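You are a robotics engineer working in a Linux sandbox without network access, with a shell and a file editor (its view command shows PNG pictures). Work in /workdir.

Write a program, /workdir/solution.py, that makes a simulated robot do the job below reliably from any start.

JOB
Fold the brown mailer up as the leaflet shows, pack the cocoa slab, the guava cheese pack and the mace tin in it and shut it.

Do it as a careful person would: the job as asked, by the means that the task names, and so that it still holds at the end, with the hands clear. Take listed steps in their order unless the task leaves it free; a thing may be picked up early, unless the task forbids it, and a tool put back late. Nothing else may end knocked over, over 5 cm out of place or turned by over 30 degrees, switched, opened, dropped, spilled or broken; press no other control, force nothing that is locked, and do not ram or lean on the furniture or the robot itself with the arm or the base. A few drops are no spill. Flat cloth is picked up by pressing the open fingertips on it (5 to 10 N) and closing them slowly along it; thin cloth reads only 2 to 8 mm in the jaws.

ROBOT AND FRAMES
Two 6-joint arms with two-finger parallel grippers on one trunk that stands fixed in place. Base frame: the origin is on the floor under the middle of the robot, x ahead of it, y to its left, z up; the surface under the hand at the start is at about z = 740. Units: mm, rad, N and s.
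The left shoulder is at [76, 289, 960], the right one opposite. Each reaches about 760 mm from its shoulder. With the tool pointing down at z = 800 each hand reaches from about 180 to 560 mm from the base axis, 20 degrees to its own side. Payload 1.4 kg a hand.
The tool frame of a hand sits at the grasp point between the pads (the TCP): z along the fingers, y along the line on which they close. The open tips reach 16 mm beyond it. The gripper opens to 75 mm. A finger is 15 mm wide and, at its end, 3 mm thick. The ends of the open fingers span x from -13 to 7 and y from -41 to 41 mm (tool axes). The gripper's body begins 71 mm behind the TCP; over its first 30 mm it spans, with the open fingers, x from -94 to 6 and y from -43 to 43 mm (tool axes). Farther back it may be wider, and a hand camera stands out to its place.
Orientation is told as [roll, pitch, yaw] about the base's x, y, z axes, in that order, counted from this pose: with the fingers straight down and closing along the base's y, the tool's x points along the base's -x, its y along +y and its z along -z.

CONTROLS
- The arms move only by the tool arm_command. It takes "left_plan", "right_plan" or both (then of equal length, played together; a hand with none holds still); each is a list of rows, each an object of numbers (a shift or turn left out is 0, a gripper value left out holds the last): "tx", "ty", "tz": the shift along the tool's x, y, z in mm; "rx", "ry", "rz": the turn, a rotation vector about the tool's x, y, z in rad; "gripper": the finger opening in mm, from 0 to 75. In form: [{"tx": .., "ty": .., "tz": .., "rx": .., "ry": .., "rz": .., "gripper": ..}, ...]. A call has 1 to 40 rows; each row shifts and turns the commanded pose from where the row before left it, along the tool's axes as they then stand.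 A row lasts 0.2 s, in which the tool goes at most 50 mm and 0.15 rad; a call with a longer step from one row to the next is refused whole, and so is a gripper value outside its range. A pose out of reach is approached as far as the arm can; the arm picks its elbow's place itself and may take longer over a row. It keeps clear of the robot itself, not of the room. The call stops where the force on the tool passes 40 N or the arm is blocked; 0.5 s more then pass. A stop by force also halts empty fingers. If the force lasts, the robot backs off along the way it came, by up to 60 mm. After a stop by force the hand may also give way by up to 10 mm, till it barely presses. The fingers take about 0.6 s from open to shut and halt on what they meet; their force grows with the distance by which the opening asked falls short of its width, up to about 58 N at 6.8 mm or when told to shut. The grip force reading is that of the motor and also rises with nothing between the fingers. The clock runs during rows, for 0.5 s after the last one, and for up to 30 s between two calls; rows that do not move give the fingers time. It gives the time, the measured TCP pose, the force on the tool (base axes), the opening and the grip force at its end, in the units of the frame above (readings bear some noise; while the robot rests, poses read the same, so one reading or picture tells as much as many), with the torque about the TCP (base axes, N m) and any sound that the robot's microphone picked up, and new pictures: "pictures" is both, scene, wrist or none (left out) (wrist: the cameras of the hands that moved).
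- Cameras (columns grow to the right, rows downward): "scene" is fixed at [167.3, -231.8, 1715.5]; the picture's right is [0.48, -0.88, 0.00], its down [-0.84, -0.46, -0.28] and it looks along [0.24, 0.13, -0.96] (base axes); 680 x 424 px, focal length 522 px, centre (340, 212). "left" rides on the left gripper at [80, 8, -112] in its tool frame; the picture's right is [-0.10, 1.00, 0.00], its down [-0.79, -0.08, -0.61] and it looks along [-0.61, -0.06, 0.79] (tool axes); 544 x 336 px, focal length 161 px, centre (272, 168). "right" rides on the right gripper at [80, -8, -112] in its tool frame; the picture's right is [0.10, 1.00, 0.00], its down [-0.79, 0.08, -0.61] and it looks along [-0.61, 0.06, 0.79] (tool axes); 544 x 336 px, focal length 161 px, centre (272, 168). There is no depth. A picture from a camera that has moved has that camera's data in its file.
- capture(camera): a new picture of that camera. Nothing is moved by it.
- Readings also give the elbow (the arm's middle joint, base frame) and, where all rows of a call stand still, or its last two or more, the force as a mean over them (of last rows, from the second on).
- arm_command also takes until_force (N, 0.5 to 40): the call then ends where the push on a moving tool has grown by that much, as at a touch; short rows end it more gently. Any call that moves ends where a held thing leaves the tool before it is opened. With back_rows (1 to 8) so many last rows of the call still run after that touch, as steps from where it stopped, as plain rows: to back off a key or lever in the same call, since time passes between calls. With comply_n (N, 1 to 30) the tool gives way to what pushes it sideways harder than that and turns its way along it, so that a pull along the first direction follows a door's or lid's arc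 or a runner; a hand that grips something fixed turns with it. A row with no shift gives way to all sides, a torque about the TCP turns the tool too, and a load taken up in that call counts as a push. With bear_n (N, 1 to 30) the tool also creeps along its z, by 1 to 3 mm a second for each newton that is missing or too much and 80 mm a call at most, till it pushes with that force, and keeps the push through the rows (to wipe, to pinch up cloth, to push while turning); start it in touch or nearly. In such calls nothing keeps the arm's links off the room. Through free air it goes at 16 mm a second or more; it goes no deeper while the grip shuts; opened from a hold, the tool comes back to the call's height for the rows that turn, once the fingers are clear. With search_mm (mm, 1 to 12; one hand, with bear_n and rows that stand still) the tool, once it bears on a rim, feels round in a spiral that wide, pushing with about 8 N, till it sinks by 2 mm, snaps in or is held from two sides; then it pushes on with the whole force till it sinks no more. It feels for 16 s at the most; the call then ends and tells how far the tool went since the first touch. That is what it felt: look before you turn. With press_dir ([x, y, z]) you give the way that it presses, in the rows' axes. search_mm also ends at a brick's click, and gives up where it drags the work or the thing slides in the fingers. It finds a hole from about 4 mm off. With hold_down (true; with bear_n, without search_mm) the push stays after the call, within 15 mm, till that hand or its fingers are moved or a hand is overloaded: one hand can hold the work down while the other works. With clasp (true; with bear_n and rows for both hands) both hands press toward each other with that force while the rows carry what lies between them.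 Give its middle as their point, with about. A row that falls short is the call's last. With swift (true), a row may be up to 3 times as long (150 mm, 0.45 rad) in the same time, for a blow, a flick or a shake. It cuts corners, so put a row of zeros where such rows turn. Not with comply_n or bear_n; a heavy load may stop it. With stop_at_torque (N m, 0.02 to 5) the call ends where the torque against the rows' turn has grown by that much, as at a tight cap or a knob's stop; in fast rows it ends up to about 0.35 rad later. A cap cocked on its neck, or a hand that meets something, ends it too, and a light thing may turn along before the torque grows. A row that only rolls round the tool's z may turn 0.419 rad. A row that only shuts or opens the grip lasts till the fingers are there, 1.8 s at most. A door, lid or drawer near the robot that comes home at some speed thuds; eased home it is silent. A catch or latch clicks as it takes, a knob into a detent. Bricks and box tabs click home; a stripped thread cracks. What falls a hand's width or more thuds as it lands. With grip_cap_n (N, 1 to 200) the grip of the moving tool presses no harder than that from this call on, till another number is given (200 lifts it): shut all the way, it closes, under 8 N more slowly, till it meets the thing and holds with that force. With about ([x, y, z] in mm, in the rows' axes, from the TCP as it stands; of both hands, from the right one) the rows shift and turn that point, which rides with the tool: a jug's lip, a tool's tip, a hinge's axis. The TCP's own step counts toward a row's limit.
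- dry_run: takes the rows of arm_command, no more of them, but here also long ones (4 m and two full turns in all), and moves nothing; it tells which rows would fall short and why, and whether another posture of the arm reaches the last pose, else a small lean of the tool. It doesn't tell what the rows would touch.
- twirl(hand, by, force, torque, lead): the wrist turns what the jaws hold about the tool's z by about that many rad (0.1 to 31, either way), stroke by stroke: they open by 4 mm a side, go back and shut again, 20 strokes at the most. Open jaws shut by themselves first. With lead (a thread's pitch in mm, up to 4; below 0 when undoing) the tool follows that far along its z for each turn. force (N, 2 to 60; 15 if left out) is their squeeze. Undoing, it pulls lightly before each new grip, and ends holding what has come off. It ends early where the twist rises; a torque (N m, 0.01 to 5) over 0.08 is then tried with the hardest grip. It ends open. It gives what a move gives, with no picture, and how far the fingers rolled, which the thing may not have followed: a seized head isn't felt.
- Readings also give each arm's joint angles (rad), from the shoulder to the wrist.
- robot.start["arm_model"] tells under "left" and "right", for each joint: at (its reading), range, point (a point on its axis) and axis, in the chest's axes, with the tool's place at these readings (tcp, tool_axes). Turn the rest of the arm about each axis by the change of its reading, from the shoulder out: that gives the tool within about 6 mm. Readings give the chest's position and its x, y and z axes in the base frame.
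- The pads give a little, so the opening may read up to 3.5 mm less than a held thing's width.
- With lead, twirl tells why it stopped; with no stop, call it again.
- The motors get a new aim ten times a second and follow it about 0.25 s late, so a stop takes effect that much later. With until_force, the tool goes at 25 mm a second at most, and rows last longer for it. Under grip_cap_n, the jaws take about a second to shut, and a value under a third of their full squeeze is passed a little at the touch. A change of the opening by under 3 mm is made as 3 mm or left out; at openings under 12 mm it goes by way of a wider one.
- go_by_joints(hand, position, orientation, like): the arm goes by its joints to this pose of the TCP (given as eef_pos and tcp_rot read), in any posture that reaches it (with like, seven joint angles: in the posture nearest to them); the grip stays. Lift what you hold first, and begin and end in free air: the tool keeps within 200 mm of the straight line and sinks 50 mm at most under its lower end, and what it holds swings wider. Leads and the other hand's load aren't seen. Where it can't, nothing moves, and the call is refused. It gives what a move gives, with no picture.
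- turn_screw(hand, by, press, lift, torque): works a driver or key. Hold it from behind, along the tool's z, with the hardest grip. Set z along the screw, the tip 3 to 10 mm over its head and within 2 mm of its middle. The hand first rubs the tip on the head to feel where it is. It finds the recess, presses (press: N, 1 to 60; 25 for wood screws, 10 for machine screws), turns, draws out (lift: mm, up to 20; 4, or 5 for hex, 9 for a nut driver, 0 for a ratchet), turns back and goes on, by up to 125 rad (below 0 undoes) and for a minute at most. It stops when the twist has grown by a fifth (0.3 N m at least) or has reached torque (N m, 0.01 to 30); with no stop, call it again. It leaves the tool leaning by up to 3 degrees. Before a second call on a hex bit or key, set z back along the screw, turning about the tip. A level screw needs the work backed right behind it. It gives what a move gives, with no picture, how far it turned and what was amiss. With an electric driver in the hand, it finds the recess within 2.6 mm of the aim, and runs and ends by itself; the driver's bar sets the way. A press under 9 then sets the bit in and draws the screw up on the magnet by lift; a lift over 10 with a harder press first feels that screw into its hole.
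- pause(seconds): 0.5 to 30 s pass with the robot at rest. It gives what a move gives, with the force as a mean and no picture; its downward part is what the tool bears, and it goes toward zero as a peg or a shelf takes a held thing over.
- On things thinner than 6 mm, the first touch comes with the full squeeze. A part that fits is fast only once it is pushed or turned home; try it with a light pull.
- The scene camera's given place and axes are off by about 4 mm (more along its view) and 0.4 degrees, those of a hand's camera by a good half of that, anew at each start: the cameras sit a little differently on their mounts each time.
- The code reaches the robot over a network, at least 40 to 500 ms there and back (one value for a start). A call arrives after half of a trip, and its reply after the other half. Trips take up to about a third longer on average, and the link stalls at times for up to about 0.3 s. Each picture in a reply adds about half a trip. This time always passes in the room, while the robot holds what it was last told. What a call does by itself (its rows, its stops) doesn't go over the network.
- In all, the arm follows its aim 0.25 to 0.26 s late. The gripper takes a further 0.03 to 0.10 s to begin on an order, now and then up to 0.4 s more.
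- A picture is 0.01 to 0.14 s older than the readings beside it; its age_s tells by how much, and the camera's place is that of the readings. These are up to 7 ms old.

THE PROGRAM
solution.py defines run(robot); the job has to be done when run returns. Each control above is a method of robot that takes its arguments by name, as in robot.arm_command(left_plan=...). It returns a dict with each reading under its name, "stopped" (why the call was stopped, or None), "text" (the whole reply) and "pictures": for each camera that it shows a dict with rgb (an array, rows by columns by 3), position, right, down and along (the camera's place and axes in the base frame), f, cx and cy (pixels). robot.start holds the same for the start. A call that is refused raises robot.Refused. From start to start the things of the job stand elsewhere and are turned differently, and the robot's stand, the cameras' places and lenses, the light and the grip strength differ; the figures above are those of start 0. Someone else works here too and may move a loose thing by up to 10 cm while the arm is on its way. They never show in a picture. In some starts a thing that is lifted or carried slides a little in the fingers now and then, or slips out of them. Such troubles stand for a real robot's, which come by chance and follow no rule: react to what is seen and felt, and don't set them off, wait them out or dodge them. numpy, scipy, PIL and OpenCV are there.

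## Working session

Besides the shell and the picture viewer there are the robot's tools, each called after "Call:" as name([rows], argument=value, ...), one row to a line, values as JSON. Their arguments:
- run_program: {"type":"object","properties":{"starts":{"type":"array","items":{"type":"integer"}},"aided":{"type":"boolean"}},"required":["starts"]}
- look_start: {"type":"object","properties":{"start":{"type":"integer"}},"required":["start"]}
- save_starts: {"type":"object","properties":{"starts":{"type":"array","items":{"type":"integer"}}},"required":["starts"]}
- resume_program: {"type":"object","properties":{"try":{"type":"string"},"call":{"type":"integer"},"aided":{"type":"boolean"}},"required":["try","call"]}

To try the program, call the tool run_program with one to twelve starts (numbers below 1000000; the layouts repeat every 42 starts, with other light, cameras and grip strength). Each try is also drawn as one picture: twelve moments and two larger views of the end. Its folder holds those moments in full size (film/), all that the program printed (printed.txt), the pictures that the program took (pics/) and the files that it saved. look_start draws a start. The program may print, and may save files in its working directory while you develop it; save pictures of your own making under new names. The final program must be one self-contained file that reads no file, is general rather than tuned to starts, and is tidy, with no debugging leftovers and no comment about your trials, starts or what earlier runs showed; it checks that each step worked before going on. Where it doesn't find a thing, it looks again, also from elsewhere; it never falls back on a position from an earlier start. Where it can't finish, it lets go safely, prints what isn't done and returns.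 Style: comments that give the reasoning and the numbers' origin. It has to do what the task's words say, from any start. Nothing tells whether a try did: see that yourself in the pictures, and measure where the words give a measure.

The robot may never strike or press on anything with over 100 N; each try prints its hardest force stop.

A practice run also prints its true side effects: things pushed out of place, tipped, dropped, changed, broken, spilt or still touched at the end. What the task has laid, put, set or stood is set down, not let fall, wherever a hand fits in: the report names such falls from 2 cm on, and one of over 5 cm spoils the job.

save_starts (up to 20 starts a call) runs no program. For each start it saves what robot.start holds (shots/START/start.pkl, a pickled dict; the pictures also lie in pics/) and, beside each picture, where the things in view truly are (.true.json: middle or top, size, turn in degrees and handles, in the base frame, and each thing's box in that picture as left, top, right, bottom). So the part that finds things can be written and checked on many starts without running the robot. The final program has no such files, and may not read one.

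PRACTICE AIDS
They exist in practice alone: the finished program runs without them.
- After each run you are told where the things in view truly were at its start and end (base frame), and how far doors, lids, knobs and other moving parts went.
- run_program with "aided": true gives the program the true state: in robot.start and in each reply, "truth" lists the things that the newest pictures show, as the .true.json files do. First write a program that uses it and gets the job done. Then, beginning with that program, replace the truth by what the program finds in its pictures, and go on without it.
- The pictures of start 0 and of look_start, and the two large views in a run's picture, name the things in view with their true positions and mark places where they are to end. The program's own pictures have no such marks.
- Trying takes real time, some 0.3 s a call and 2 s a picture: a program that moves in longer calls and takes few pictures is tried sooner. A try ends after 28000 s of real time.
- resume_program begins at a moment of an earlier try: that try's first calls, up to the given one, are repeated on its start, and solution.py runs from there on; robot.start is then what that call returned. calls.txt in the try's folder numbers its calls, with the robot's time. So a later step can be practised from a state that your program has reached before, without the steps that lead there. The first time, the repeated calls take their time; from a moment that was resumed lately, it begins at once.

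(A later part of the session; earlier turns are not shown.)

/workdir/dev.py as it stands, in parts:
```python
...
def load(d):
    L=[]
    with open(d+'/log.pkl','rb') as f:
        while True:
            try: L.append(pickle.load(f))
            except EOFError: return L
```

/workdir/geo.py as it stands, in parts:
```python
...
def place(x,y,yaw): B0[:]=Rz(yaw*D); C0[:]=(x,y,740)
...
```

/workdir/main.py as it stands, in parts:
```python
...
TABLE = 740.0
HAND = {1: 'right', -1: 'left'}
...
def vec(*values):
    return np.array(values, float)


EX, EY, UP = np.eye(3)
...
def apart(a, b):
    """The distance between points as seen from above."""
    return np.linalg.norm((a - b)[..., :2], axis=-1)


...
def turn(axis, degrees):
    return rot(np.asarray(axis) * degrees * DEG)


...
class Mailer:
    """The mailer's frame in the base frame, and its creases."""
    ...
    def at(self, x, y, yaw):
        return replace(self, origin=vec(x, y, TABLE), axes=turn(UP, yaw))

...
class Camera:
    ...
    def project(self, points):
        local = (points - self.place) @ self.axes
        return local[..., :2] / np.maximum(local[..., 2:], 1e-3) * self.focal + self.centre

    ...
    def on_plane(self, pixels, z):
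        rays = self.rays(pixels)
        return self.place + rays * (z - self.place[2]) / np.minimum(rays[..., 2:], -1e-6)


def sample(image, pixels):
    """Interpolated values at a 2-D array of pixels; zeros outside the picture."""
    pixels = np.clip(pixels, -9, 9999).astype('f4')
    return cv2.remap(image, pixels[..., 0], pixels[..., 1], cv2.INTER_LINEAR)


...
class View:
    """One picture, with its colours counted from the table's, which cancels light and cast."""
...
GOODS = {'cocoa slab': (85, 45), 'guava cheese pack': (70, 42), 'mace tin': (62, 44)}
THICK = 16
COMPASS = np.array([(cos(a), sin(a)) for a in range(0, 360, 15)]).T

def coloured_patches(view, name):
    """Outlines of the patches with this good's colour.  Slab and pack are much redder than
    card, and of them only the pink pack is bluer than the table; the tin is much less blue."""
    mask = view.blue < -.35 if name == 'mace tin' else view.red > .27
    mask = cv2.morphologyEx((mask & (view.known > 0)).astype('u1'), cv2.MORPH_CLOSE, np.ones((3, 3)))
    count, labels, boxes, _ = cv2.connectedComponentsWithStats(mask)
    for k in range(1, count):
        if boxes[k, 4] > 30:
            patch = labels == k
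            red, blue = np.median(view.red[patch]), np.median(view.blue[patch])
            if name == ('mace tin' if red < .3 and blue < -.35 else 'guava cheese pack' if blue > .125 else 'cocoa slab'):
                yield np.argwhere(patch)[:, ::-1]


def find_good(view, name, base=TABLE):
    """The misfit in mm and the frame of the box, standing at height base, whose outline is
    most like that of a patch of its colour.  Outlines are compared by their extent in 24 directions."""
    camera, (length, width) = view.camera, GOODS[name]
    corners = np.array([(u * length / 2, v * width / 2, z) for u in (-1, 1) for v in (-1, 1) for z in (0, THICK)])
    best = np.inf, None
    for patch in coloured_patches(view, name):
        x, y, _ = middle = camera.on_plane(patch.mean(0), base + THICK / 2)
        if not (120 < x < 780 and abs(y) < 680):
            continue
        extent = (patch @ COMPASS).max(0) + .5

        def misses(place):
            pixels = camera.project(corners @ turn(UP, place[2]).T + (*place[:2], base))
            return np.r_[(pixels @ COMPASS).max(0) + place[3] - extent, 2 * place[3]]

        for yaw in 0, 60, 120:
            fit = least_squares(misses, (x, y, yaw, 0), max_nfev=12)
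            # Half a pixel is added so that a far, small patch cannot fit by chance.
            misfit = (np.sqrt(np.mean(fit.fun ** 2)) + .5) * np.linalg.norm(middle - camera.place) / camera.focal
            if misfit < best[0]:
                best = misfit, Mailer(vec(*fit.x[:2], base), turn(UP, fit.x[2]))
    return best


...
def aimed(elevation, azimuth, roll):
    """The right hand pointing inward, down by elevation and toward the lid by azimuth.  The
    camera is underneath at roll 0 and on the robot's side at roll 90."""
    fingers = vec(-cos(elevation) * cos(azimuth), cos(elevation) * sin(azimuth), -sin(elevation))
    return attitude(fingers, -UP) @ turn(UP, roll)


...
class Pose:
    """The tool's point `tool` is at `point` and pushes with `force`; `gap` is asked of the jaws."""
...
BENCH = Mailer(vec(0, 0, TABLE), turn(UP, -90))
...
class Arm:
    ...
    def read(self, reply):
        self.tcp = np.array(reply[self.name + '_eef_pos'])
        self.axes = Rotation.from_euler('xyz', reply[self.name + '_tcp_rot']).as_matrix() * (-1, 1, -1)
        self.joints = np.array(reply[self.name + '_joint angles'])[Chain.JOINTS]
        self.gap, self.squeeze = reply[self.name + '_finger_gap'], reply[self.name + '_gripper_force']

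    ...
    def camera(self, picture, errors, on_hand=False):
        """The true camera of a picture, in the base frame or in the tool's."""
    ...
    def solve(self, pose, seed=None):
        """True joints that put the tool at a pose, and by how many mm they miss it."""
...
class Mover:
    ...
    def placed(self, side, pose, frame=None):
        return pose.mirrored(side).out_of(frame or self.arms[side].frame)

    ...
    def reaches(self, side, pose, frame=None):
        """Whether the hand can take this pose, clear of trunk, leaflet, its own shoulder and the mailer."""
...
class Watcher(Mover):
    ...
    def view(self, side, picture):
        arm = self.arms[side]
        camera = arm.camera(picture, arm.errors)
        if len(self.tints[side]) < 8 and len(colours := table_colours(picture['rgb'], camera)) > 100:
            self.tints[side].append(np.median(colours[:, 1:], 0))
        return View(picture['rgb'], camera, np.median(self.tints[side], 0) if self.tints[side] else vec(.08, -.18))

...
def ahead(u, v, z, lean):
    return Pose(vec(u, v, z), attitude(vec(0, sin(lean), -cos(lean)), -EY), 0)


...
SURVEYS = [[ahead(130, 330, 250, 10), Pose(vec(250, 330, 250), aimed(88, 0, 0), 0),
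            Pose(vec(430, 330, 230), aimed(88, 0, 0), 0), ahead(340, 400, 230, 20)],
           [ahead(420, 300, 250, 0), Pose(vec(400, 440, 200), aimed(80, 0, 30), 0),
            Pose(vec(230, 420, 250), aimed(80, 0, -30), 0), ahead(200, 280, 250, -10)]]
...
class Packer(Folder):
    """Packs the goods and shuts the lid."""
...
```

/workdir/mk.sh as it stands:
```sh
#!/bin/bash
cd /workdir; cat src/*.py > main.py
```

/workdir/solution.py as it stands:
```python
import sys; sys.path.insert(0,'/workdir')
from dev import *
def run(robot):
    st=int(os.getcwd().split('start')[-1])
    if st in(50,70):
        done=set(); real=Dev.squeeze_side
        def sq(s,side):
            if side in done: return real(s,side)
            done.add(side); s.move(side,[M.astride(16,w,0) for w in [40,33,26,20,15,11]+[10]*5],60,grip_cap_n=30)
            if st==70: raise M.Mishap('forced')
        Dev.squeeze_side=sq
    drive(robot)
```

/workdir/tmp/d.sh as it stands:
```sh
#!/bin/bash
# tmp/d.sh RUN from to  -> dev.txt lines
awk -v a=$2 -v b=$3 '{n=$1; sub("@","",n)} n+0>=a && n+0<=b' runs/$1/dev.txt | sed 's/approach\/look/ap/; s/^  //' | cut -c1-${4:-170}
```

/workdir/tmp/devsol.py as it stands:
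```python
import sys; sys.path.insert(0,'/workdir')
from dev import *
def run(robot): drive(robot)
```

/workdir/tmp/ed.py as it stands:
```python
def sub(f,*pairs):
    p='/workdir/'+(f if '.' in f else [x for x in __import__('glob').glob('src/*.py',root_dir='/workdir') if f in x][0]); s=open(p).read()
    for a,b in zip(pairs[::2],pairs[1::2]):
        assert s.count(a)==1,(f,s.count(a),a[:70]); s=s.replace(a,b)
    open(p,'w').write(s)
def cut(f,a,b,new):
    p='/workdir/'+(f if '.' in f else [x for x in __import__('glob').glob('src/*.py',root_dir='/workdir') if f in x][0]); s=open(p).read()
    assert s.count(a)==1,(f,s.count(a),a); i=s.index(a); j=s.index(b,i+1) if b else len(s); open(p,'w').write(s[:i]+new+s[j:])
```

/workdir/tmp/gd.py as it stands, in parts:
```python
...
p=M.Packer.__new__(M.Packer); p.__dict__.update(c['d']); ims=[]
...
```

```bash
cd /workdir && cp tmp/devsol.py solution.py && cp main.py tmp/main_083.py
for r in runs/083_start*; do echo -n "$(basename $r) "; grep FINAL $r/dev.txt | python -c "
import sys; d=eval(sys.stdin.read()[6:]); print(*[f'{k}={d[k]}' for k in ('lid','flap','w+','w-','at','cocoa','guava','mace ')])" | tr -d ' ' ; done; tmp/d.sh 083_start70 56 88 130; tmp/d.sh 083_start70 400 426 130;  tmp/d.sh 083_start2 46 82 130
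```

```text
083_start15 lid=92flap=88w+=97w-=96at=(397,3,741,-92,0)cocoa=(401,6,751,86,0)guava=(394,6,767,86,0)mace=(395,3,783,-92,0)
083_start2 lid=92flap=88w+=95w-=95at=(394,-5,741,-90,0)cocoa=(402,0,751,88,0)guava=(397,0,767,-91,0)mace=(395,-1,783,-90,0)
083_start23 lid=92flap=88w+=96w-=97at=(383,10,741,-89,0)cocoa=(389,16,751,-89,0)guava=(384,15,767,-89,0)mace=(380,12,783,-89,0)
083_start30 lid=92flap=88w+=95w-=96at=(403,4,741,-90,0)cocoa=(412,10,751,89,0)guava=(407,9,767,-90,0)mace=(408,1,783,-89,0)
083_start33 lid=92flap=88w+=95w-=95at=(383,-2,741,-89,0)cocoa=(389,-3,751,90,0)guava=(385,-2,767,90,0)mace=(381,-6,783,-88,0)
083_start37 lid=0flap=0w+=0w-=0at=(313,-20,741,-78,0)cocoa=(287,393,748,-164,0)guava=(355,360,748,-168,0)mace=(366,-354,748,170,0)
083_start45 lid=92flap=88w+=97w-=98at=(383,5,741,-93,0)cocoa=(388,2,751,85,0)guava=(381,4,767,-94,0)mace=(379,4,783,-93,0)
083_start48 lid=92flap=88w+=95w-=95at=(394,-6,741,-95,0)cocoa=(399,-2,751,83,0)guava=(393,0,767,-96,0)mace=(396,-2,783,87,0)
083_start50 lid=92flap=88w+=95w-=95at=(391,0,741,-95,0)cocoa=(400,3,751,83,0)guava=(396,4,767,83,0)mace=(391,-2,783,85,0)
083_start64 lid=92flap=88w+=95w-=95at=(404,5,741,-90,0)cocoa=(412,7,751,-92,0)guava=(403,9,767,-91,0)mace=(407,9,783,-89,0)
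083_start70 lid=92flap=88w+=95w-=95at=(412,6,741,-92,0)cocoa=(419,11,751,-93,0)guava=(414,11,767,-92,0)mace=(414,6,783,88,0)
083_start78 lid=92flap=88w+=95w-=95at=(407,3,741,-93,0)cocoa=(414,5,751,85,0)guava=(409,6,767,86,0)mace=(405,4,783,86,0)
@56 101s try 1: the cocoa slab stays in the way
63 113s set_aside/pick cocoa=(421,183,767,57,1) l[275 -23  25]g44.7
64 115s set_aside cocoa=(429,206,748,52,0) STOP row 4 (left hand): the held thing left the tool; the commanded pose is  l[359 -22 
64 MISHAP stopped in row 4 (left hand): the held thing left the tool; 
@66 119s try 2: the cocoa slab stays in the way
73 132s set_aside/pick cocoa=(425,207,767,51,1) l[299 -25  24]g44.7
74 136s set_aside cocoa=(449,301,748,33,0) STOP row 9 (left hand): the held thing left the tool; the commanded pose is  l[484 -24 
74 MISHAP stopped in row 9 (left hand): the held thing left the tool; 
@76 140s try 3: the cocoa slab stays in the way
85 155s set_aside/pick cocoa=(444,301,766,33,1) l[395 -29  23]g44.7
86 157s set_aside cocoa=(468,398,772,14,0) l[494 -30  30]g44.7
87 158s set_aside/put cocoa=(471,398,750,14,0) l[495 -28   7]g44.7
88 160s set_aside/put cocoa=(471,398,748,14,0) l[494 -29  62]g53.8
@88 160s STEP laying the blank out
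@88 160s try 1: the blank could not be dragged into place
407 891s insist/put_in/pick mace =(586,-314,765,84,1) r[337 198  22]g43.7
408 894s insist/put_in mace =(528,-294,748,84,0) STOP row 8 (right hand): the held thing left the tool; the commanded pose is r[26
408 MISHAP stopped in row 8 (right hand): the held thing left the tool;
@410 899s try 2: the mace tin could not be packed
419 916s insist/put_in/pick mace =(529,-294,750,85,0) r[302 128   6]g43.7
420 917s insist/put_in/pick mace =(526,-294,767,85,1) r[302 125  25]g43.7
421 919s insist/put_in mace =(389,-215,767,89,0) r[222 -13  25]g43.7
422 see l insist/put_in/look ok 1 0.86/86 [-13  -2   0] 
423 923s insist/put_in mace =(403,3,823,90,10) r[-1  2 82]g43.7
424 924s insist/put_in/put mace =(407,6,787,90,10) r[-3  6 45]g43.7
425 926s insist/put_in/put mace =(408,6,783,89,0) r[-1  6 87]g52.5
@426 929s STEP the right wing
@426 929s try 1: a wing would not stay in
@46 79s STEP clearing the table
@46 79s try 1: the cocoa slab stays in the way
49 86s set_aside/pick/travel cocoa=(362,164,748,-121,0) l[297 -99  55]g70.3
50 86s set_aside/pick cocoa=(368,162,748,-121,0)
@50 86s try 2: the cocoa slab stays in the way
51 90s set_aside/sight/travel cocoa=(378,159,748,-121,0) l[ 307 -119  109]g70.3
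57 100s set_aside/pick cocoa=(375,161,768,-121,1) l[293 -23  26]g44.7
58 103s set_aside cocoa=(359,355,770,-169,0) l[478 -77  26]g44.7
59 104s set_aside/put cocoa=(361,356,749,-169,0) l[479 -76   5]g44.7
@60 106s try 1: the guava cheese pack stays in the way
66 117s set_aside/pick guava=(519,42,748,-77,0) l[197 142   5]g41.8
67 118s set_aside/pick guava=(515,44,763,-77,1) l[198 138  21]g41.8
68 122s set_aside guava=(499,136,748,-53,0) STOP row 9 (left hand): the held thing left the tool; the commanded pose is  l[375  75
68 MISHAP stopped in row 9 (left hand): the held thing left the tool; 
@70 126s try 2: the guava cheese pack stays in the way
78 138s set_aside/pick guava=(502,138,748,-52,0) l[290 103   4]g41.8
79 139s set_aside/pick guava=(498,139,766,-52,1) l[292 100  23]g41.8
80 142s set_aside guava=(463,396,770,13,1) l[538  13  26]g41.8
81 144s set_aside/put guava=(466,397,750,14,1) l[538  15   7]g41.8
82 146s set_aside/put guava=(466,397,748,14,0) l[539  15  61]g50.8
@82 146s STEP laying the blank out
@82 146s try 1: the blank could not be dragged into place
```

```bash
cd /workdir && tmp/d.sh 083_start37 40 120 130 | head -20; python tmp/gd.py 083_start37 66 cocoa 67 76
```

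```text
@46 79s STEP clearing the table
@46 79s try 1: the mace tin stays in the way
53 95s set_aside/pick mace =(293,-332,771,-162,1) r[303 -82  28]g43.7
54 96s set_aside mace =(364,-353,773,169,1) r[340 -18  29]g43.7
55 98s set_aside/put mace =(365,-354,751,169,1) r[341 -17   7]g43.7
56 100s set_aside/put mace =(366,-354,748,170,0) r[340 -19  63]g52.6
@56 100s try 1: the guava cheese pack stays in the way
63 112s set_aside/pick guava=(414,203,767,-132,1) l[202 146  24]g41.9
64 114s set_aside guava=(355,360,770,-168,0) l[367 120  26]g41.9
65 116s set_aside/put guava=(355,360,749,-168,0) l[367 120   4]g41.9
@66 118s try 1: the cocoa slab stays in the way
68 right 7.6 (array([ 728.4, -150.3,  740. ]), 61) ([287.0, 393.0, 748.0], -164.0)
71 right 9.0 (array([ 584.9, -175. ,  740. ]), 63) ([287.0, 393.0, 748.0], -164.0)
72 left 19.5 (array([321. , 375.7, 740. ]), -4) ([287.0, 393.0, 748.0], -164.0)
75 right inf None ([287.0, 393.0, 748.0], -164.0)
76 left inf None ([287.0, 393.0, 748.0], -164.0)
```

View /workdir/tmp/o.png

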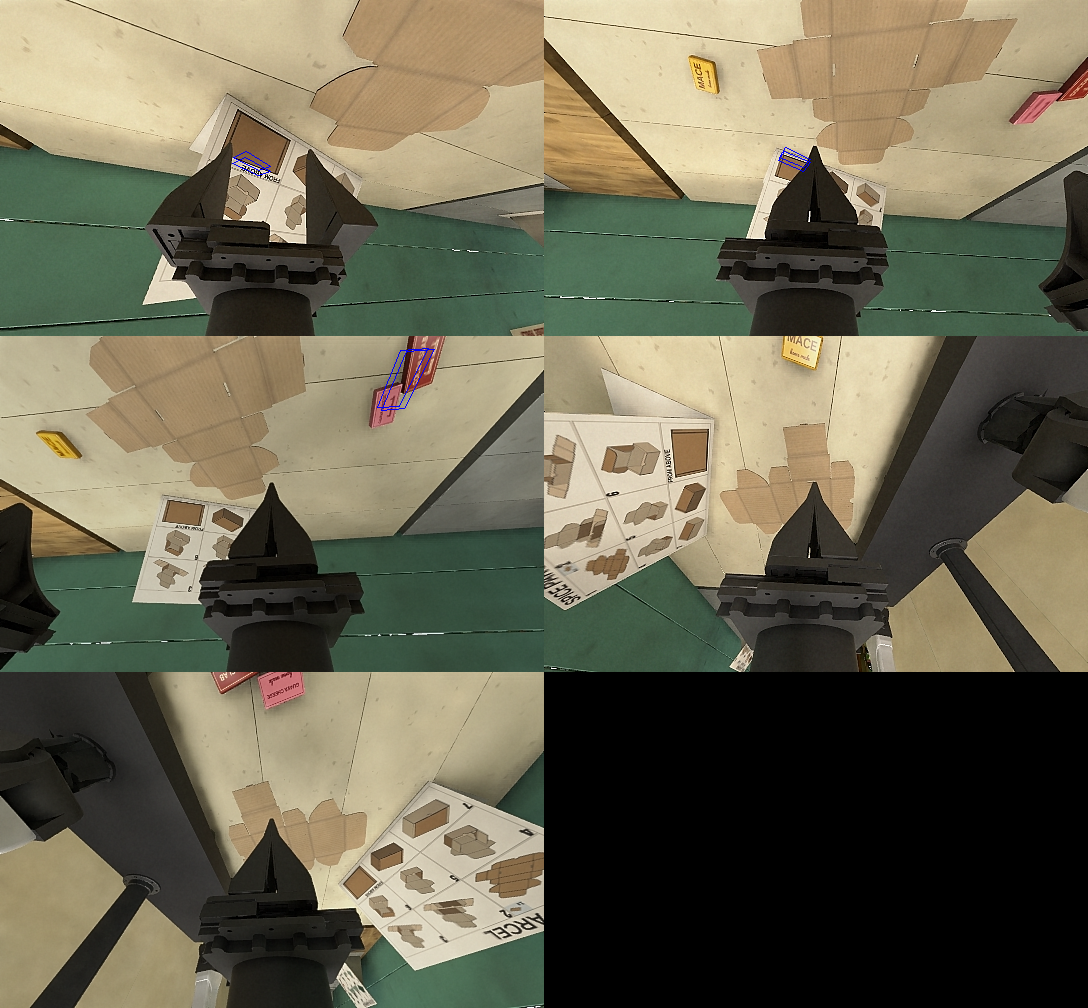

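```bash
cd /workdir && cat > tmp/mkgoods.py <<'E'
# dataset of pictures with goods on the table -> tmp/goods.pkl
import sys,pickle,glob,os; sys.path.insert(0,'/workdir')
import numpy as np, dev, main as M
D=pickle.load(open('tmp/goods.pkl','rb')) if os.path.exists('tmp/goods.pkl') else {}
for run in sorted(glob.glob('runs/0[789]*')+glob.glob('runs/1*')):
    if run in D or int(run[5:8])<75 or not os.path.exists(run+'/ck0.pkl'): continue
    ck=[int(l.split()[0][1:]) for l in open(run+'/dev.txt') if 'STEP clearing' in l]
    if not ck: continue
    L=dev.load(run); c=pickle.load(open(f'{run}/ck{ck[0]}.pkl','rb')); p=M.Packer.__new__(M.Packer); p.__dict__.update(c['d'])
    lay=[int(l.split()[0][1:]) for l in open(run+'/dev.txt') if 'STEP laying' in l]+[999]
    ever={}; 
    for r in L[:46]: ever.update({t['name']:t for t in r.get('truth',[])})
    out=[]
    for r in L:
        ever.update({t['name']:t for t in r.get('truth',[])})
        if r['call']!='capture':
            for a in p.arms.values(): a.read(r)
        elif r['n']<lay[0]:
            for h,pic in r['pictures'].items():
                if h=='scene': continue
                side=1 if h=='right' else -1; a=p.arms[side]
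                kind='survey' if len(out)<8 else 'cal' if r['n']<ck[0] else 'close'
                out.append(dict(n=r['n'],kind=kind,rgb=pic['rgb'],cam=a.camera({**pic,'joints':a.joints},a.errors),tint=np.median(p.tints[side],0),T={g:ever[g] for g in M.GOODS if g in ever}))
    D[run]=[o for o in out if o['kind']!='cal']
pickle.dump(D,open('tmp/goods.pkl','wb')); print(len(D))
E
time python tmp/mkgoods.py; cat > tmp/gs.py <<'E'
import sys,pickle; sys.path.insert(0,'/workdir')
import numpy as np, main as M, cv2
from main import *
D=pickle.load(open('tmp/goods.pkl','rb')); S=[]
for run,O in D.items():
    for o in O:
        v=View(o['rgb'],o['cam'],o['tint'])
        for g in GOODS:
            for patch in coloured_patches(v,g):
                m=v.camera.on_plane(patch.mean(0),748)
                if not(120<m[0]<780 and abs(m[1])<680): continue
                who=[k for k,t in o['T'].items() if apart(m,np.array(t['centre']))<45]
                ix=patch[:,1],patch[:,0]; S.append((g,who[0] if who else 'none',np.median(v.red[ix]),np.median(v.blue[ix]),np.median(v.light[ix]),len(patch)))
import collections
G=collections.defaultdict(list)
for s in S:
    if s[5]>80: G[s[:2]].append(s[2:])
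np.set_printoptions(precision=2,suppress=True,linewidth=200)
for k,v in sorted(G.items()): print(k,len(v),*[np.percentile(np.array(v)[:,i],[0,5,50,95,100]) for i in range(3)])
E
python tmp/gs.py
```

```text
Traceback (most recent call last):
  File "/workdir/tmp/mkgoods.py", line 9, in <module>
    L=dev.load(run); c=pickle.load(open(f'{run}/ck{ck[0]}.pkl','rb')); p=M.Packer.__new__(M.Packer); p.__dict__.update(c['d'])
  File "/workdir/dev.py", line 86, in load
    with open(d+'/log.pkl','rb') as f:
         ~~~~^^^^^^^^^^^^^^^^^^^
FileNotFoundError: [Errno 2] No such file or directory: 'runs/075_start11/log.pkl'

real	0m0.365s
user	0m0.490s
sys	0m0.040s
Traceback (most recent call last):
  File "/workdir/tmp/gs.py", line 4, in <module>
    D=pickle.load(open('tmp/goods.pkl','rb')); S=[]
                  ~~~~^^^^^^^^^^^^^^^^^^^^^^
FileNotFoundError: [Errno 2] No such file or directory: 'tmp/goods.pkl'
```

```bash
cd /workdir && sed -i "s/not os.path.exists(run+'\/ck0.pkl')/not os.path.exists(run+'\/ck0.pkl') or not os.path.exists(run+'\/log.pkl')/" tmp/mkgoods.py && time python tmp/mkgoods.py && python tmp/gs.py; df -h /workdir | tail -1; du -sh runs
```

```text
28
('cocoa slab', 'cocoa slab') 273 [0.32 0.38 0.55 0.74 0.85] [-0.3  -0.16 -0.06  0.07  0.12] [-1.76 -1.39 -0.93 -0.53 -0.43]
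('cocoa slab', 'guava cheese pack') 5 [0.3  0.32 0.45 0.56 0.58] [0.03 0.04 0.08 0.12 0.12] [-1.15 -1.14 -1.07 -0.56 -0.51]
('cocoa slab', 'mace tin') 11 [0.3  0.3  0.34 0.37 0.38] [-1.41 -1.4  -1.07 -0.87 -0.87] [-1.01 -1.   -0.82 -0.63 -0.62]
('cocoa slab', 'none') 17 [0.29 0.29 0.32 0.49 0.64] [-0.66 -0.66 -0.41  0.04  0.08] [-2.4  -2.26 -1.89 -0.99 -0.98]
('guava cheese pack', 'cocoa slab') 2 [0.35 0.36 0.41 0.46 0.46] [0.13 0.13 0.13 0.14 0.14] [-0.66 -0.65 -0.61 -0.56 -0.55]
('guava cheese pack', 'guava cheese pack') 284 [0.3  0.33 0.44 0.49 0.52] [0.13 0.15 0.21 0.24 0.24] [-1.05 -0.84 -0.46 -0.26 -0.08]
('mace tin', 'mace tin') 233 [-0.02  0.1   0.17  0.2   0.23] [-1.34 -1.1  -0.76 -0.45 -0.38] [-0.97 -0.63 -0.22 -0.05  0.04]
('mace tin', 'none') 154 [0.02 0.15 0.19 0.22 0.27] [-0.6  -0.55 -0.47 -0.39 -0.37] [-2.28 -1.91 -1.34 -1.03 -0.81]
/dev/vda        252G  6.8G   75G   9% /
4.9G	runs
real	0m4.061s
user	0m2.519s
sys	0m1.601s
```

```bash
cd /workdir && cat > tmp/gs2.py <<'E'
import sys,pickle; sys.path.insert(0,'/workdir')
import numpy as np, main as M, cv2
from main import *
from multiprocessing import Pool
D=pickle.load(open('tmp/goods.pkl','rb'))
def f(run):
    O=D[run]; V=[View(o['rgb'],o['cam'],o['tint']) for o in O]; out=[]; cl=[]
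    for g in GOODS:
        R=[find_good(v,g) for v in V]
        E=[apart(r[1].origin,np.array(o['T'][g]['centre'])) if r[1] and g in o['T'] else 999 for r,o in zip(R,O)]
        t=min([(r[0],e) for r,e in zip(R[:8],E) if e<40]+[(99,0)]); fa=min([r[0] for r,e in zip(R,E) if e>=40]+[99])
        if t[0]>3.5 or fa<12: out.append(f"{g[:4]}{O[0]['T'].get(g,{}).get('centre',[])[:2]} true {t[0]:.1f} err {t[1]:.0f} false {fa:.1f}")
        cl+=[r[0] for r,e in zip(R,E) if e<40]
    return run[5:],out,cl
with Pool(2) as P:
    C=[]
    for r,o,cl in P.map(f,list(D)):
        C+=cl
        if o: print(r,*o,sep=' | ')
    print(len(C),[(np.array(C)<t).sum() for t in(2.5,3.5,5,8,12)])
if len(sys.argv)>1:
  for run in list(D)[-1:]:
    V=[View(o['rgb'],o['cam'],o['tint']) for o in D[run][:8]]
    for y in range(0,601,50):
        print(y,*[sum(sample(v.known,v.camera.project(vec(x,y,748)+45*np.c_[COMPASS.T,np.zeros(24)])[None]).min()>.9 for v in V) for x in range(150,751,50)])
E
time python tmp/gs2.py 1
```

```text
081_start0 | mace[545.0, -402.0] true 3.1 err 12 false 10.3
081_start12 | coco[373.0, 252.0] true 2.5 err 12 false 9.4
081_start39 | guav[523.0, 63.0] true 3.6 err 6 false 99.0 | mace[407.0, -417.0] true 4.0 err 6 false 11.1
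081_start6 | mace[273.0, -498.0] true 16.2 err 22 false 12.6
081_start8 | coco[229.0, 371.0] true 2.9 err 6 false 10.6
082_start28 | mace[589.0, -315.0] true 3.7 err 10 false 21.6
082_start36 | mace[264.0, -390.0] true 13.2 err 19 false 25.9
082_start39 | guav[523.0, 63.0] true 3.6 err 6 false 99.0 | mace[407.0, -417.0] true 4.0 err 6 false 10.9
082_start6 | mace[273.0, -498.0] true 13.5 err 21 false 12.1
082_start8 | coco[229.0, 371.0] true 2.9 err 6 false 10.9
083_start15 | mace[434.0, -361.0] true 3.1 err 12 false 6.0
083_start2 | mace[362.0, -436.0] true 4.7 err 3 false 11.9
083_start23 | coco[342.0, 262.0] true 2.4 err 1 false 8.5
083_start33 | coco[335.0, 109.0] true 2.5 err 7 false 11.4 | mace[232.0, -441.0] true 3.4 err 7 false 10.4
083_start37 | coco[287.0, 393.0] true 11.0 err 19 false 5.0 | mace[294.0, -333.0] true 2.6 err 4 false 9.3
083_start45 | mace[626.0, -364.0] true 3.1 err 12 false 5.3
083_start48 | mace[273.0, -498.0] true 15.7 err 21 false 12.0
083_start50 | coco[229.0, 371.0] true 2.7 err 5 false 11.1
083_start64 | mace[468.0, -304.0] true 3.6 err 7 false 29.8
083_start78 | coco[241.0, 285.0] true 4.3 err 9 false 19.8 | mace[264.0, -390.0] true 15.9 err 28 false 62.2
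800 [np.int64(182), np.int64(362), np.int64(521), np.int64(661), np.int64(722)]
0 0 1 0 2 3 4 6 7 8 7 7 6 6
50 0 1 0 2 3 4 5 7 7 7 7 7 7
100 0 1 0 2 3 4 6 6 7 7 7 7 7
150 0 1 1 2 4 4 5 5 6 6 6 6 7
200 0 1 1 3 3 5 5 6 7 6 6 6 6
250 0 2 1 3 3 5 5 5 7 7 7 5 4
300 0 2 1 3 3 5 5 5 5 5 5 5 5
350 0 2 1 1 3 4 4 4 4 5 5 5 5
400 0 1 1 1 2 4 4 4 4 5 6 6 4
450 0 1 1 1 2 4 4 4 4 4 4 4 4
500 1 1 1 1 1 1 3 3 3 3 3 4 4
550 0 0 0 0 0 0 0 1 1 1 1 1 2
600 0 0 0 0 0 0 0 0 1 1 1 1 2
real	0m6.935s
user	0m12.093s
sys	0m0.683s
```

```bash
cd /workdir && cat > tmp/e4.py <<'E'
import sys; sys.path.insert(0,'/workdir/tmp')
from ed import *
cut('35', 'def coloured_patches', 'def find_good', '''def has_colour(name, red, blue, light):
    """Slab and pack are much redder than card, and only the pink pack is clearly bluer than the
    table.  The yellow tin is much less blue, and brighter than the leaflet's brown."""
    return {'cocoa slab': -.25 < blue < .15, 'guava cheese pack': blue > .1,
            'mace tin': blue < -.35 and light - blue > -.2}[name]


def coloured_patches(view, name):
    """The pixels of each patch of this good's colour.  Slab and pack may touch, so red patches
    are also parted by their blue."""
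    red, pink = view.red > .27, cv2.GaussianBlur(view.blue, (0, 0), 1.5) > .06
    for mask in [view.blue < -.35] if name == 'mace tin' else [red, red & (pink != (name == 'cocoa slab'))]:
        mask = cv2.morphologyEx((mask & (view.known > 0)).astype('u1'), cv2.MORPH_CLOSE, np.ones((3, 3)))
        count, labels, boxes, _ = cv2.connectedComponentsWithStats(cv2.morphologyEx(mask, cv2.MORPH_OPEN, np.ones((3, 3))))
        for k in np.flatnonzero(boxes[1:, 4] > 30) + 1:
            patch = labels == k
            if has_colour(name, *(np.median(layer[patch]) for layer in (view.red, view.blue, view.light))):
                yield np.argwhere(patch)[:, ::-1]


''')
sub('35','count, labels, boxes, _ =','_, labels, boxes, _ =')
sub('70','''Pose(vec(430, 330, 230), aimed(88, 0, 0), 0), ahead(340, 400, 230, 20)],
           [ahead(420, 300, 250, 0), Pose''','''Pose(vec(430, 330, 230), aimed(88, 0, 0), 0), ahead(410, 300, 240, -8), ahead(340, 400, 230, 20)],
           [ahead(480, 340, 220, 5), Pose''')
E
python tmp/e4.py; ./mk.sh; python tmp/gs2.py; python tmp/gd.py 083_start37 66 cocoa 67 112 | grep left; python tmp/gd.py 083_start37 66 guava 67 112 | grep left;  cat > tmp/t.py <<'E'
import sys,pickle; sys.path.insert(0,'/workdir')
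import numpy as np, dev, main as M
from main import *
for r in('083_start37','083_start45','083_start2'):
    c=pickle.load(open(f'runs/{r}/ck46.pkl','rb')); p=M.Packer.__new__(M.Packer); p.__dict__.update(c['d'])
    print([[bool(p.reaches(s,q,BENCH)) for q in SURVEYS[0]+SURVEYS[1]] for s in HAND])
E
python tmp/t.py
```

```text
081_start12 | coco[373.0, 252.0] true 2.7 err 13 false 5.8 | guav[574.0, 335.0] true 2.8 err 12 false 3.7
081_start29 | mace[324.0, -364.0] true 3.6 err 7 false 99.0
081_start39 | guav[523.0, 63.0] true 3.7 err 6 false 99.0 | mace[407.0, -417.0] true 4.5 err 7 false 99.0
081_start6 | guav[338.0, 227.0] true 2.3 err 6 false 9.7 | mace[273.0, -498.0] true 20.2 err 28 false 99.0
081_start8 | guav[324.0, 327.0] true 2.9 err 7 false 5.9
082_start1 | guav[312.0, 153.0] true 3.2 err 16 false 10.9
082_start28 | mace[589.0, -315.0] true 3.7 err 10 false 99.0
082_start29 | mace[324.0, -364.0] true 3.6 err 7 false 99.0
082_start36 | mace[264.0, -390.0] true 13.3 err 19 false 99.0
082_start39 | guav[523.0, 63.0] true 3.7 err 12 false 99.0 | mace[407.0, -417.0] true 4.5 err 7 false 99.0
082_start6 | guav[338.0, 227.0] true 2.4 err 5 false 10.0 | mace[273.0, -498.0] true 20.5 err 28 false 99.0
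082_start8 | guav[324.0, 327.0] true 2.8 err 6 false 6.2
083_start15 | guav[489.0, 318.0] true 2.7 err 10 false 2.8 | mace[434.0, -361.0] true 3.4 err 12 false 6.0
083_start2 | guav[521.0, 42.0] true 3.1 err 6 false 10.4 | mace[362.0, -436.0] true 4.9 err 3 false 99.0
083_start30 | coco[577.0, 376.0] true 3.1 err 21 false 8.7 | mace[374.0, -177.0] true 3.7 err 7 false 99.0
083_start33 | mace[232.0, -441.0] true 6.7 err 5 false 99.0
083_start37 | coco[287.0, 393.0] true 11.3 err 14 false 5.1 | mace[294.0, -333.0] true 3.5 err 2 false 99.0
083_start48 | guav[338.0, 227.0] true 2.6 err 7 false 6.4 | mace[273.0, -498.0] true 15.8 err 21 false 99.0
083_start50 | guav[323.0, 327.0] true 3.1 err 7 false 5.8
083_start64 | mace[468.0, -304.0] true 3.6 err 7 false 99.0
083_start70 | coco[424.0, 182.0] true 2.7 err 10 false 9.6
083_start78 | coco[241.0, 285.0] true 5.1 err 14 false 21.0 | mace[264.0, -390.0] true 16.1 err 28 false 99.0
807 [np.int64(172), np.int64(335), np.int64(515), np.int64(667), np.int64(737)]
72 left 12.3 (array([303.2, 391.4, 740. ]), 29) ([287.0, 393.0, 748.0], -164.0)
76 left 15.7 (array([288.2, 367.9, 740. ]), 8) ([287.0, 393.0, 748.0], -164.0)
80 left 15.2 (array([329.7, 374.2, 740. ]), 3) ([287.0, 393.0, 748.0], -164.0)
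84 left inf None ([287.0, 393.0, 748.0], -164.0)
96 left 6.7 (array([290.2, 398.7, 740. ]), 2) ([287.0, 393.0, 748.0], -164.0)
100 left 2.1 (array([288.7, 393. , 740. ]), 16) ([287.0, 393.0, 748.0], -164.0)
104 left 3.3 (array([289.8, 391.2, 740. ]), 15) ([287.0, 393.0, 748.0], -164.0)
108 left 2.6 (array([289.6, 392. , 740. ]), 15) ([287.0, 393.0, 748.0], -164.0)
110 left 7.3 (array([296. , 387.1, 740. ]), 31) ([287.0, 393.0, 748.0], -164.0)
112 left 6.7 (array([292. , 399.1, 740. ]), 11) ([287.0, 393.0, 748.0], -164.0)
72 left 3.1 (array([359.9, 359.5, 740. ]), 9) ([355.0, 360.0, 748.0], -168.0)
76 left 6.1 (array([356.1, 355.8, 740. ]), -2) ([355.0, 360.0, 748.0], -168.0)
80 left 8.2 (array([370.6, 365.6, 740. ]), 125) ([355.0, 360.0, 748.0], -168.0)
84 left 9.8 (array([368.9, 359.3, 740. ]), 87) ([355.0, 360.0, 748.0], -168.0)
96 left 3.0 (array([354.8, 360. , 740. ]), 13) ([355.0, 360.0, 748.0], -168.0)
100 left 10.8 (array([352.6, 377.6, 740. ]), 14) ([355.0, 360.0, 748.0], -168.0)
104 left 5.0 (array([355.4, 357.6, 740. ]), 4) ([355.0, 360.0, 748.0], -168.0)
108 left 3.3 (array([357.1, 358.1, 740. ]), 9) ([355.0, 360.0, 748.0], -168.0)
110 left 2.3 (array([355.9, 360.8, 740. ]), 8) ([355.0, 360.0, 748.0], -168.0)
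112 left 2.6 (array([357. , 359.2, 740. ]), 14) ([355.0, 360.0, 748.0], -168.0)
[[True, True, True, True, True, True, True, True, False], [True, True, True, False, True, True, True, True, False]]
[[True, True, True, False, True, True, True, True, False], [True, True, True, False, True, True, True, True, False]]
[[True, True, True, True, True, True, True, True, True], [True, True, True, False, True, True, True, True, False]]
```

```bash
cd /workdir && cat > tmp/t.py <<'E'
import sys,pickle; sys.path.insert(0,'/workdir')
import numpy as np, main as M, cv2
from main import *
D=pickle.load(open('tmp/goods.pkl','rb')); S=[]; crops=[]
for run,O in D.items():
    for o in O:
        v=View(o['rgb'],o['cam'],o['tint'])
        mask=cv2.morphologyEx(((v.red>.27)&(v.known>0)).astype('u1'),cv2.MORPH_CLOSE,np.ones((3,3)))
        _,lab,b,c=cv2.connectedComponentsWithStats(mask)
        for k in np.flatnonzero(b[1:,4]>60)+1:
            m=v.camera.on_plane(c[k],748); who=[g for g,t in o['T'].items() if apart(m,np.array(t['centre']))<45 and g[0]!='m']
            if len(who)==1:
                S.append((who[0][0]=='g',*[np.median(l[lab==k]) for l in(v.red,v.blue,v.light)],b[k,4]))
                crops.append(cv2.resize(cv2.getRectSubPix(o['rgb'],(80,80),tuple(c[k])),(120,120)))
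S=np.array(S); im=np.full((400,960,3),255,'u1')
for g,r,b,l,n in S:
    col=(255,0,255) if g else (0,0,0)
    cv2.circle(im,(int((r-.2)*650),int(200-b*600)),2,col,-1); cv2.circle(im,(int(940+l*250),int(200-b*600)),2,col,-1)
sc=S[:,2]+.1*S[:,3]; ic=[k for k in np.argsort(-sc) if not S[k,0]][:8]; ig=[k for k in np.argsort(sc) if S[k,0]][:8]
np.set_printoptions(precision=2,suppress=True); print(S[ic,1:].T,S[ig,1:].T,sep='\n')
cv2.imwrite('tmp/o.png',np.vstack([im,np.hstack([crops[k] for k in ic]),np.hstack([crops[k] for k in ig])])[...,::-1])
E
python tmp/t.py
```

```text
[[   0.34    0.33    0.35    0.3     0.3     0.32    0.35    0.41]
 [   0.12    0.11    0.12    0.11    0.11    0.11    0.13    0.1 ]
 [  -0.43   -0.39   -0.44   -0.38   -0.38   -0.43   -0.66   -0.5 ]
 [ 531.     66.    489.     68.     71.    446.    259.   1978.  ]]
[[   0.58    0.46    0.43    0.46    0.5     0.45    0.42    0.38]
 [   0.03    0.07    0.08    0.11    0.1     0.08    0.12    0.12]
 [  -1.15   -1.13   -1.08   -1.18   -1.07   -0.79   -1.15   -0.96]
 [1697.     62.    185.     69.    323.    191.     63.     78.  ]]
```

View /workdir/tmp/o.png

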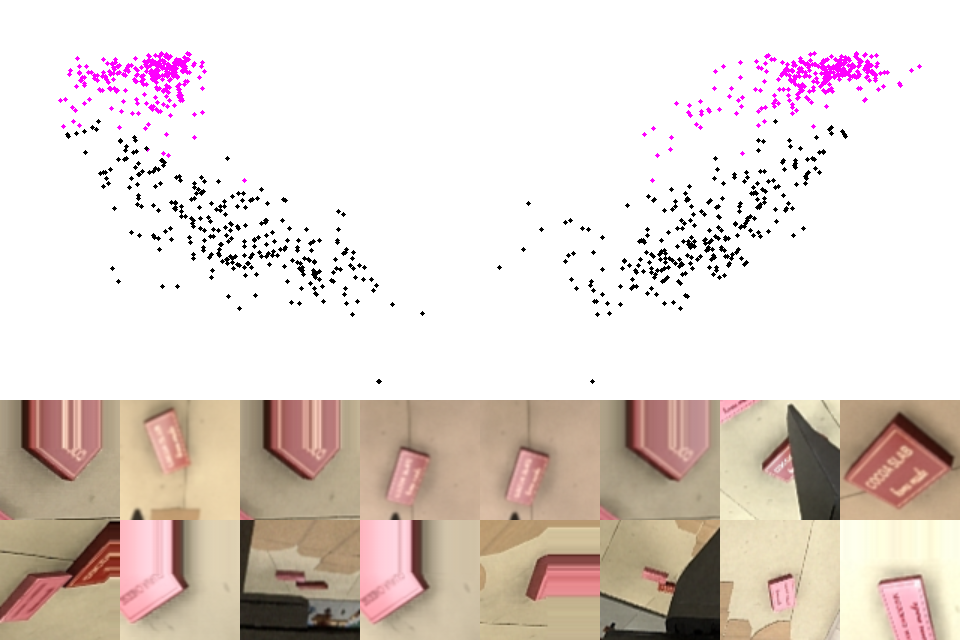

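```bash
cd /workdir && cat > tmp/e5.py <<'E'
import sys; sys.path.insert(0,'/workdir/tmp')
from ed import *
cut('35', 'def has_colour', 'def find_good', '''def coloured_patches(view, name):
    """The pixels of each patch of this good's colour.  The yellow tin is much less blue than the
    table, and brighter than the leaflet's brown.  Slab and pack are much redder than card, with
    glare on them bluer too; of the two, the pink pack is the bluer at any brightness."""
    def tidy(mask, operation):
        return cv2.morphologyEx((mask & (view.known > 0)).astype('u1'), operation, np.ones((3, 3)))

    if name == 'mace tin':
        masks, suits = [tidy(view.blue < -.35, cv2.MORPH_CLOSE)], view.light - view.blue > -.2
    else:
        red = tidy((view.red + np.maximum(view.blue, 0) > .28) & (view.red > .14) & (view.blue > -.3), cv2.MORPH_CLOSE)
        suits = (cv2.GaussianBlur(view.blue - .12 * view.light, (0, 0), 1) > .2) != (name == 'cocoa slab')
        masks = [red, tidy(red & suits, cv2.MORPH_OPEN)]  # the second parts the two where they touch
    for mask in masks:
        _, labels, boxes, _ = cv2.connectedComponentsWithStats(mask)
        for k in np.flatnonzero(boxes[1:, 4] > 30) + 1:
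            if suits[labels == k].mean() > .5:
                yield np.argwhere(labels == k)[:, ::-1]


''')
E
python tmp/e5.py; ./mk.sh; python tmp/gs2.py
```

```text
081_start12 | coco[373.0, 252.0] true 2.0 err 11 false 5.5
081_start39 | mace[407.0, -417.0] true 4.0 err 6 false 99.0
081_start6 | guav[338.0, 227.0] true 2.2 err 7 false 5.1 | mace[273.0, -498.0] true 16.2 err 22 false 99.0
082_start28 | mace[589.0, -315.0] true 3.7 err 10 false 99.0
082_start36 | mace[264.0, -390.0] true 13.2 err 19 false 99.0
082_start39 | mace[407.0, -417.0] true 4.0 err 6 false 99.0
082_start6 | guav[338.0, 227.0] true 2.2 err 6 false 5.3 | mace[273.0, -498.0] true 13.5 err 21 false 99.0
083_start15 | guav[489.0, 318.0] true 2.4 err 11 false 7.3 | mace[434.0, -361.0] true 3.1 err 12 false 6.0
083_start2 | mace[362.0, -436.0] true 4.7 err 3 false 99.0
083_start30 | coco[577.0, 376.0] true 3.0 err 18 false 8.4
083_start33 | guav[443.0, 239.0] true 2.4 err 8 false 8.9
083_start37 | coco[287.0, 393.0] true 9.0 err 13 false 7.0 | guav[417.0, 202.0] true 2.0 err 4 false 9.2
083_start45 | mace[626.0, -364.0] true 3.1 err 12 false 5.3
083_start48 | guav[338.0, 227.0] true 2.5 err 7 false 6.0 | mace[273.0, -498.0] true 15.7 err 21 false 99.0
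083_start64 | mace[468.0, -304.0] true 3.6 err 7 false 99.0
083_start78 | mace[264.0, -390.0] true 15.9 err 28 false 99.0
830 [np.int64(213), np.int64(408), np.int64(560), np.int64(703), np.int64(763)]
```

```bash
cd /workdir && cat > tmp/t.py <<'E'
import sys,pickle; sys.path.insert(0,'/workdir')
import numpy as np, main as M, cv2
from main import *
D=pickle.load(open('tmp/goods.pkl','rb')); crops=[]
for run in '081_start12 081_start6 083_start15 083_start30 083_start33 083_start37 083_start45'.split():
  for g in GOODS:
    F=[]
    for o in D['runs/'+run]:
        v=View(o['rgb'],o['cam'],o['tint']); m,pl=find_good(v,g)
        if m<10 and apart(pl.origin,np.array(o['T'][g]['centre']))>40: F.append((m,pl,o))
    if F:
        m,pl,o=min(F,key=lambda f:f[0]); c=o['cam'].project(pl.origin+UP*8); print(run,g[:4],o['n'],round(m,1),pl.origin.round(),c.round())
        crops.append(cv2.resize(cv2.getRectSubPix(o['rgb'],(100,100),tuple(c)),(200,200)))
crops+=[0*crops[0]]*(-len(crops)%5)
cv2.imwrite('tmp/o.png',np.vstack([np.hstack(crops[k:k+5]) for k in range(0,len(crops),5)])[...,::-1])
E
python tmp/t.py
```

```text
081_start12 coco 60 5.5 [563. 329. 740.] [104. 183.]
081_start6 guav 106 5.1 [429. 100. 740.] [276. 110.]
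083_start15 guav 60 7.3 [607. 214. 740.] [269. 106.]
083_start15 mace 50 6.0 [ 442. -318.  740.] [153. 217.]
083_start30 coco 11 8.4 [633. 237. 740.] [182. 228.]
083_start33 guav 81 8.9 [325. 109. 740.] [258. 112.]
083_start37 coco 103 7.0 [336. 370. 740.] [216. 204.]
083_start37 guav 48 9.2 [ 484. -672.  740.] [276. 243.]
083_start45 mace 60 5.3 [ 372. -305.  740.] [242. 220.]
```

View /workdir/tmp/o.png

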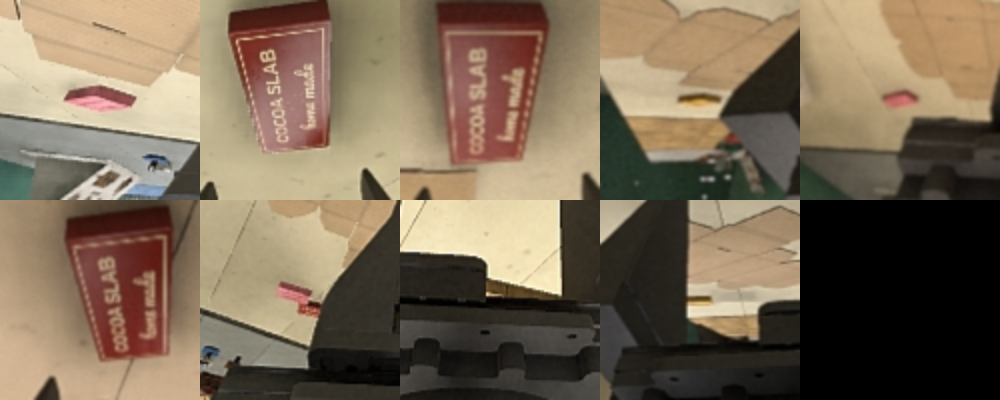

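```bash
cd /workdir && cat > tmp/e5.py <<'E'
import sys; sys.path.insert(0,'/workdir/tmp')
from ed import *
cut('35', '    def tidy(mask', 'def find_good', '''    def patches(mask, tidying):
        mask = cv2.morphologyEx((mask & (view.known > 0)).astype('u1'), tidying, np.ones((3, 3)))
        _, labels, boxes, _ = cv2.connectedComponentsWithStats(mask)
        return [labels == k for k in np.flatnonzero(boxes[1:, 4] > 30) + 1]

    def pixels(patch):
        return np.argwhere(patch)[:, ::-1]

    if name == 'mace tin':
        found, suits = patches(view.blue < -.35, cv2.MORPH_CLOSE), view.light - view.blue > -.2
    else:
        found = patches((view.red + np.maximum(view.blue, 0) > .28) & (view.red > .14) & (view.blue > -.3), cv2.MORPH_CLOSE)
        suits = (cv2.GaussianBlur(view.blue - .12 * view.light, (0, 0), 1) > .2) != (name == 'cocoa slab')
        # A patch too long for one good may be both, touching.
        found += [part for patch in found if np.ptp(view.camera.on_plane(pixels(patch), TABLE + THICK)[:, :2] @ COMPASS, 0).max() > 108
                  for part in patches(patch & suits, cv2.MORPH_OPEN)]
    return [pixels(patch) for patch in found if suits[patch].mean() > .5]


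''')
sub('35', "def find_good(view, name, base=TABLE):", "def find_good(view, name):", '''the frame of the box, standing at height base, whose outline is
    most like that of a patch of its colour.  Outlines are compared by their extent in 24 directions."""''', '''the frame of the box on the table whose outline is most like that
    of a patch of its colour.  Outlines are compared by their extent in 24 directions."""''', "base + THICK / 2", "TABLE + THICK / 2", "(*place[:2], base)", "(*place[:2], TABLE)", "Mailer(vec(*fit.x[:2], base), turn(UP, fit.x[2]))", "BENCH.at(*fit.x[:3])")
E
python tmp/e5.py; ./mk.sh; python tmp/gs2.py | grep -v "false 99.0$"; cat > tmp/t.py <<'E'
import sys,pickle; sys.path.insert(0,'/workdir')
import numpy as np, dev, main as M
from main import *
for r in('083_start45',):
    c=pickle.load(open(f'runs/{r}/ck0.pkl','rb')); p=M.Packer.__new__(M.Packer); p.__dict__.update(c['d'])
    for q in SURVEYS[0]+SURVEYS[1]+[ahead(410,290,200,-3),ahead(410,290,230,0),ahead(410,290,180,-8),Pose(vec(480,280,200),aimed(88,0,0),0),Pose(vec(500,300,200),aimed(88,0,20),0)]:
        a=p.arms[1]; j,miss=a.solve(p.placed(1,q,BENCH)); print(q.point,round(miss),(j-a.chain.limits[:,0]).min().round(2),(a.chain.limits[:,1]-j).min().round(2),round(apart(p.placed(1,q,BENCH).tcp+p.placed(1,q,BENCH).axes@(95,0,-112),a.chain.points[0])))
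E
python tmp/t.py; grep -h CLIP runs/08[123]*/dev.txt | awk '{print $3}' | sort | uniq -c
```

```text
081_start12 | coco[373.0, 252.0] true 2.0 err 11 false 5.5
083_start15 | mace[434.0, -361.0] true 3.1 err 12 false 6.0
083_start30 | coco[577.0, 376.0] true 3.0 err 18 false 8.4
083_start37 | coco[287.0, 393.0] true 9.0 err 13 false 7.0 | guav[417.0, 202.0] true 2.0 err 4 false 9.2
083_start45 | mace[626.0, -364.0] true 3.1 err 12 false 5.3
825 [np.int64(212), np.int64(408), np.int64(560), np.int64(703), np.int64(758)]
[130. 330. 250.] 0 1.26 0.2 229
[250. 330. 250.] 0 0.78 0.09 275
[430. 330. 230.] 0 0.14 0.15 354
[410. 300. 240.] 1 1.27 -0.0 197
[340. 400. 230.] 0 1.46 0.51 211
[480. 340. 220.] 0 1.23 0.22 251
[400. 440. 200.] 0 0.76 0.06 390
[230. 420. 250.] 0 0.17 0.07 409
[200. 280. 250.] 12 1.35 -0.0 179
[410. 290. 200.] 0 1.53 0.23 180
[410. 290. 230.] 0 1.46 0.16 174
[410. 290. 180.] 0 1.53 0.24 189
[480. 280. 200.] 16 0.0 0.27 356
[500. 300. 200.] 0 0.24 0.25 360
      9 insist/prise_front
     11 insist/push_front
      1 stand_by/travel/settle
      2 survey/travel
      2 survey/travel/settle
```

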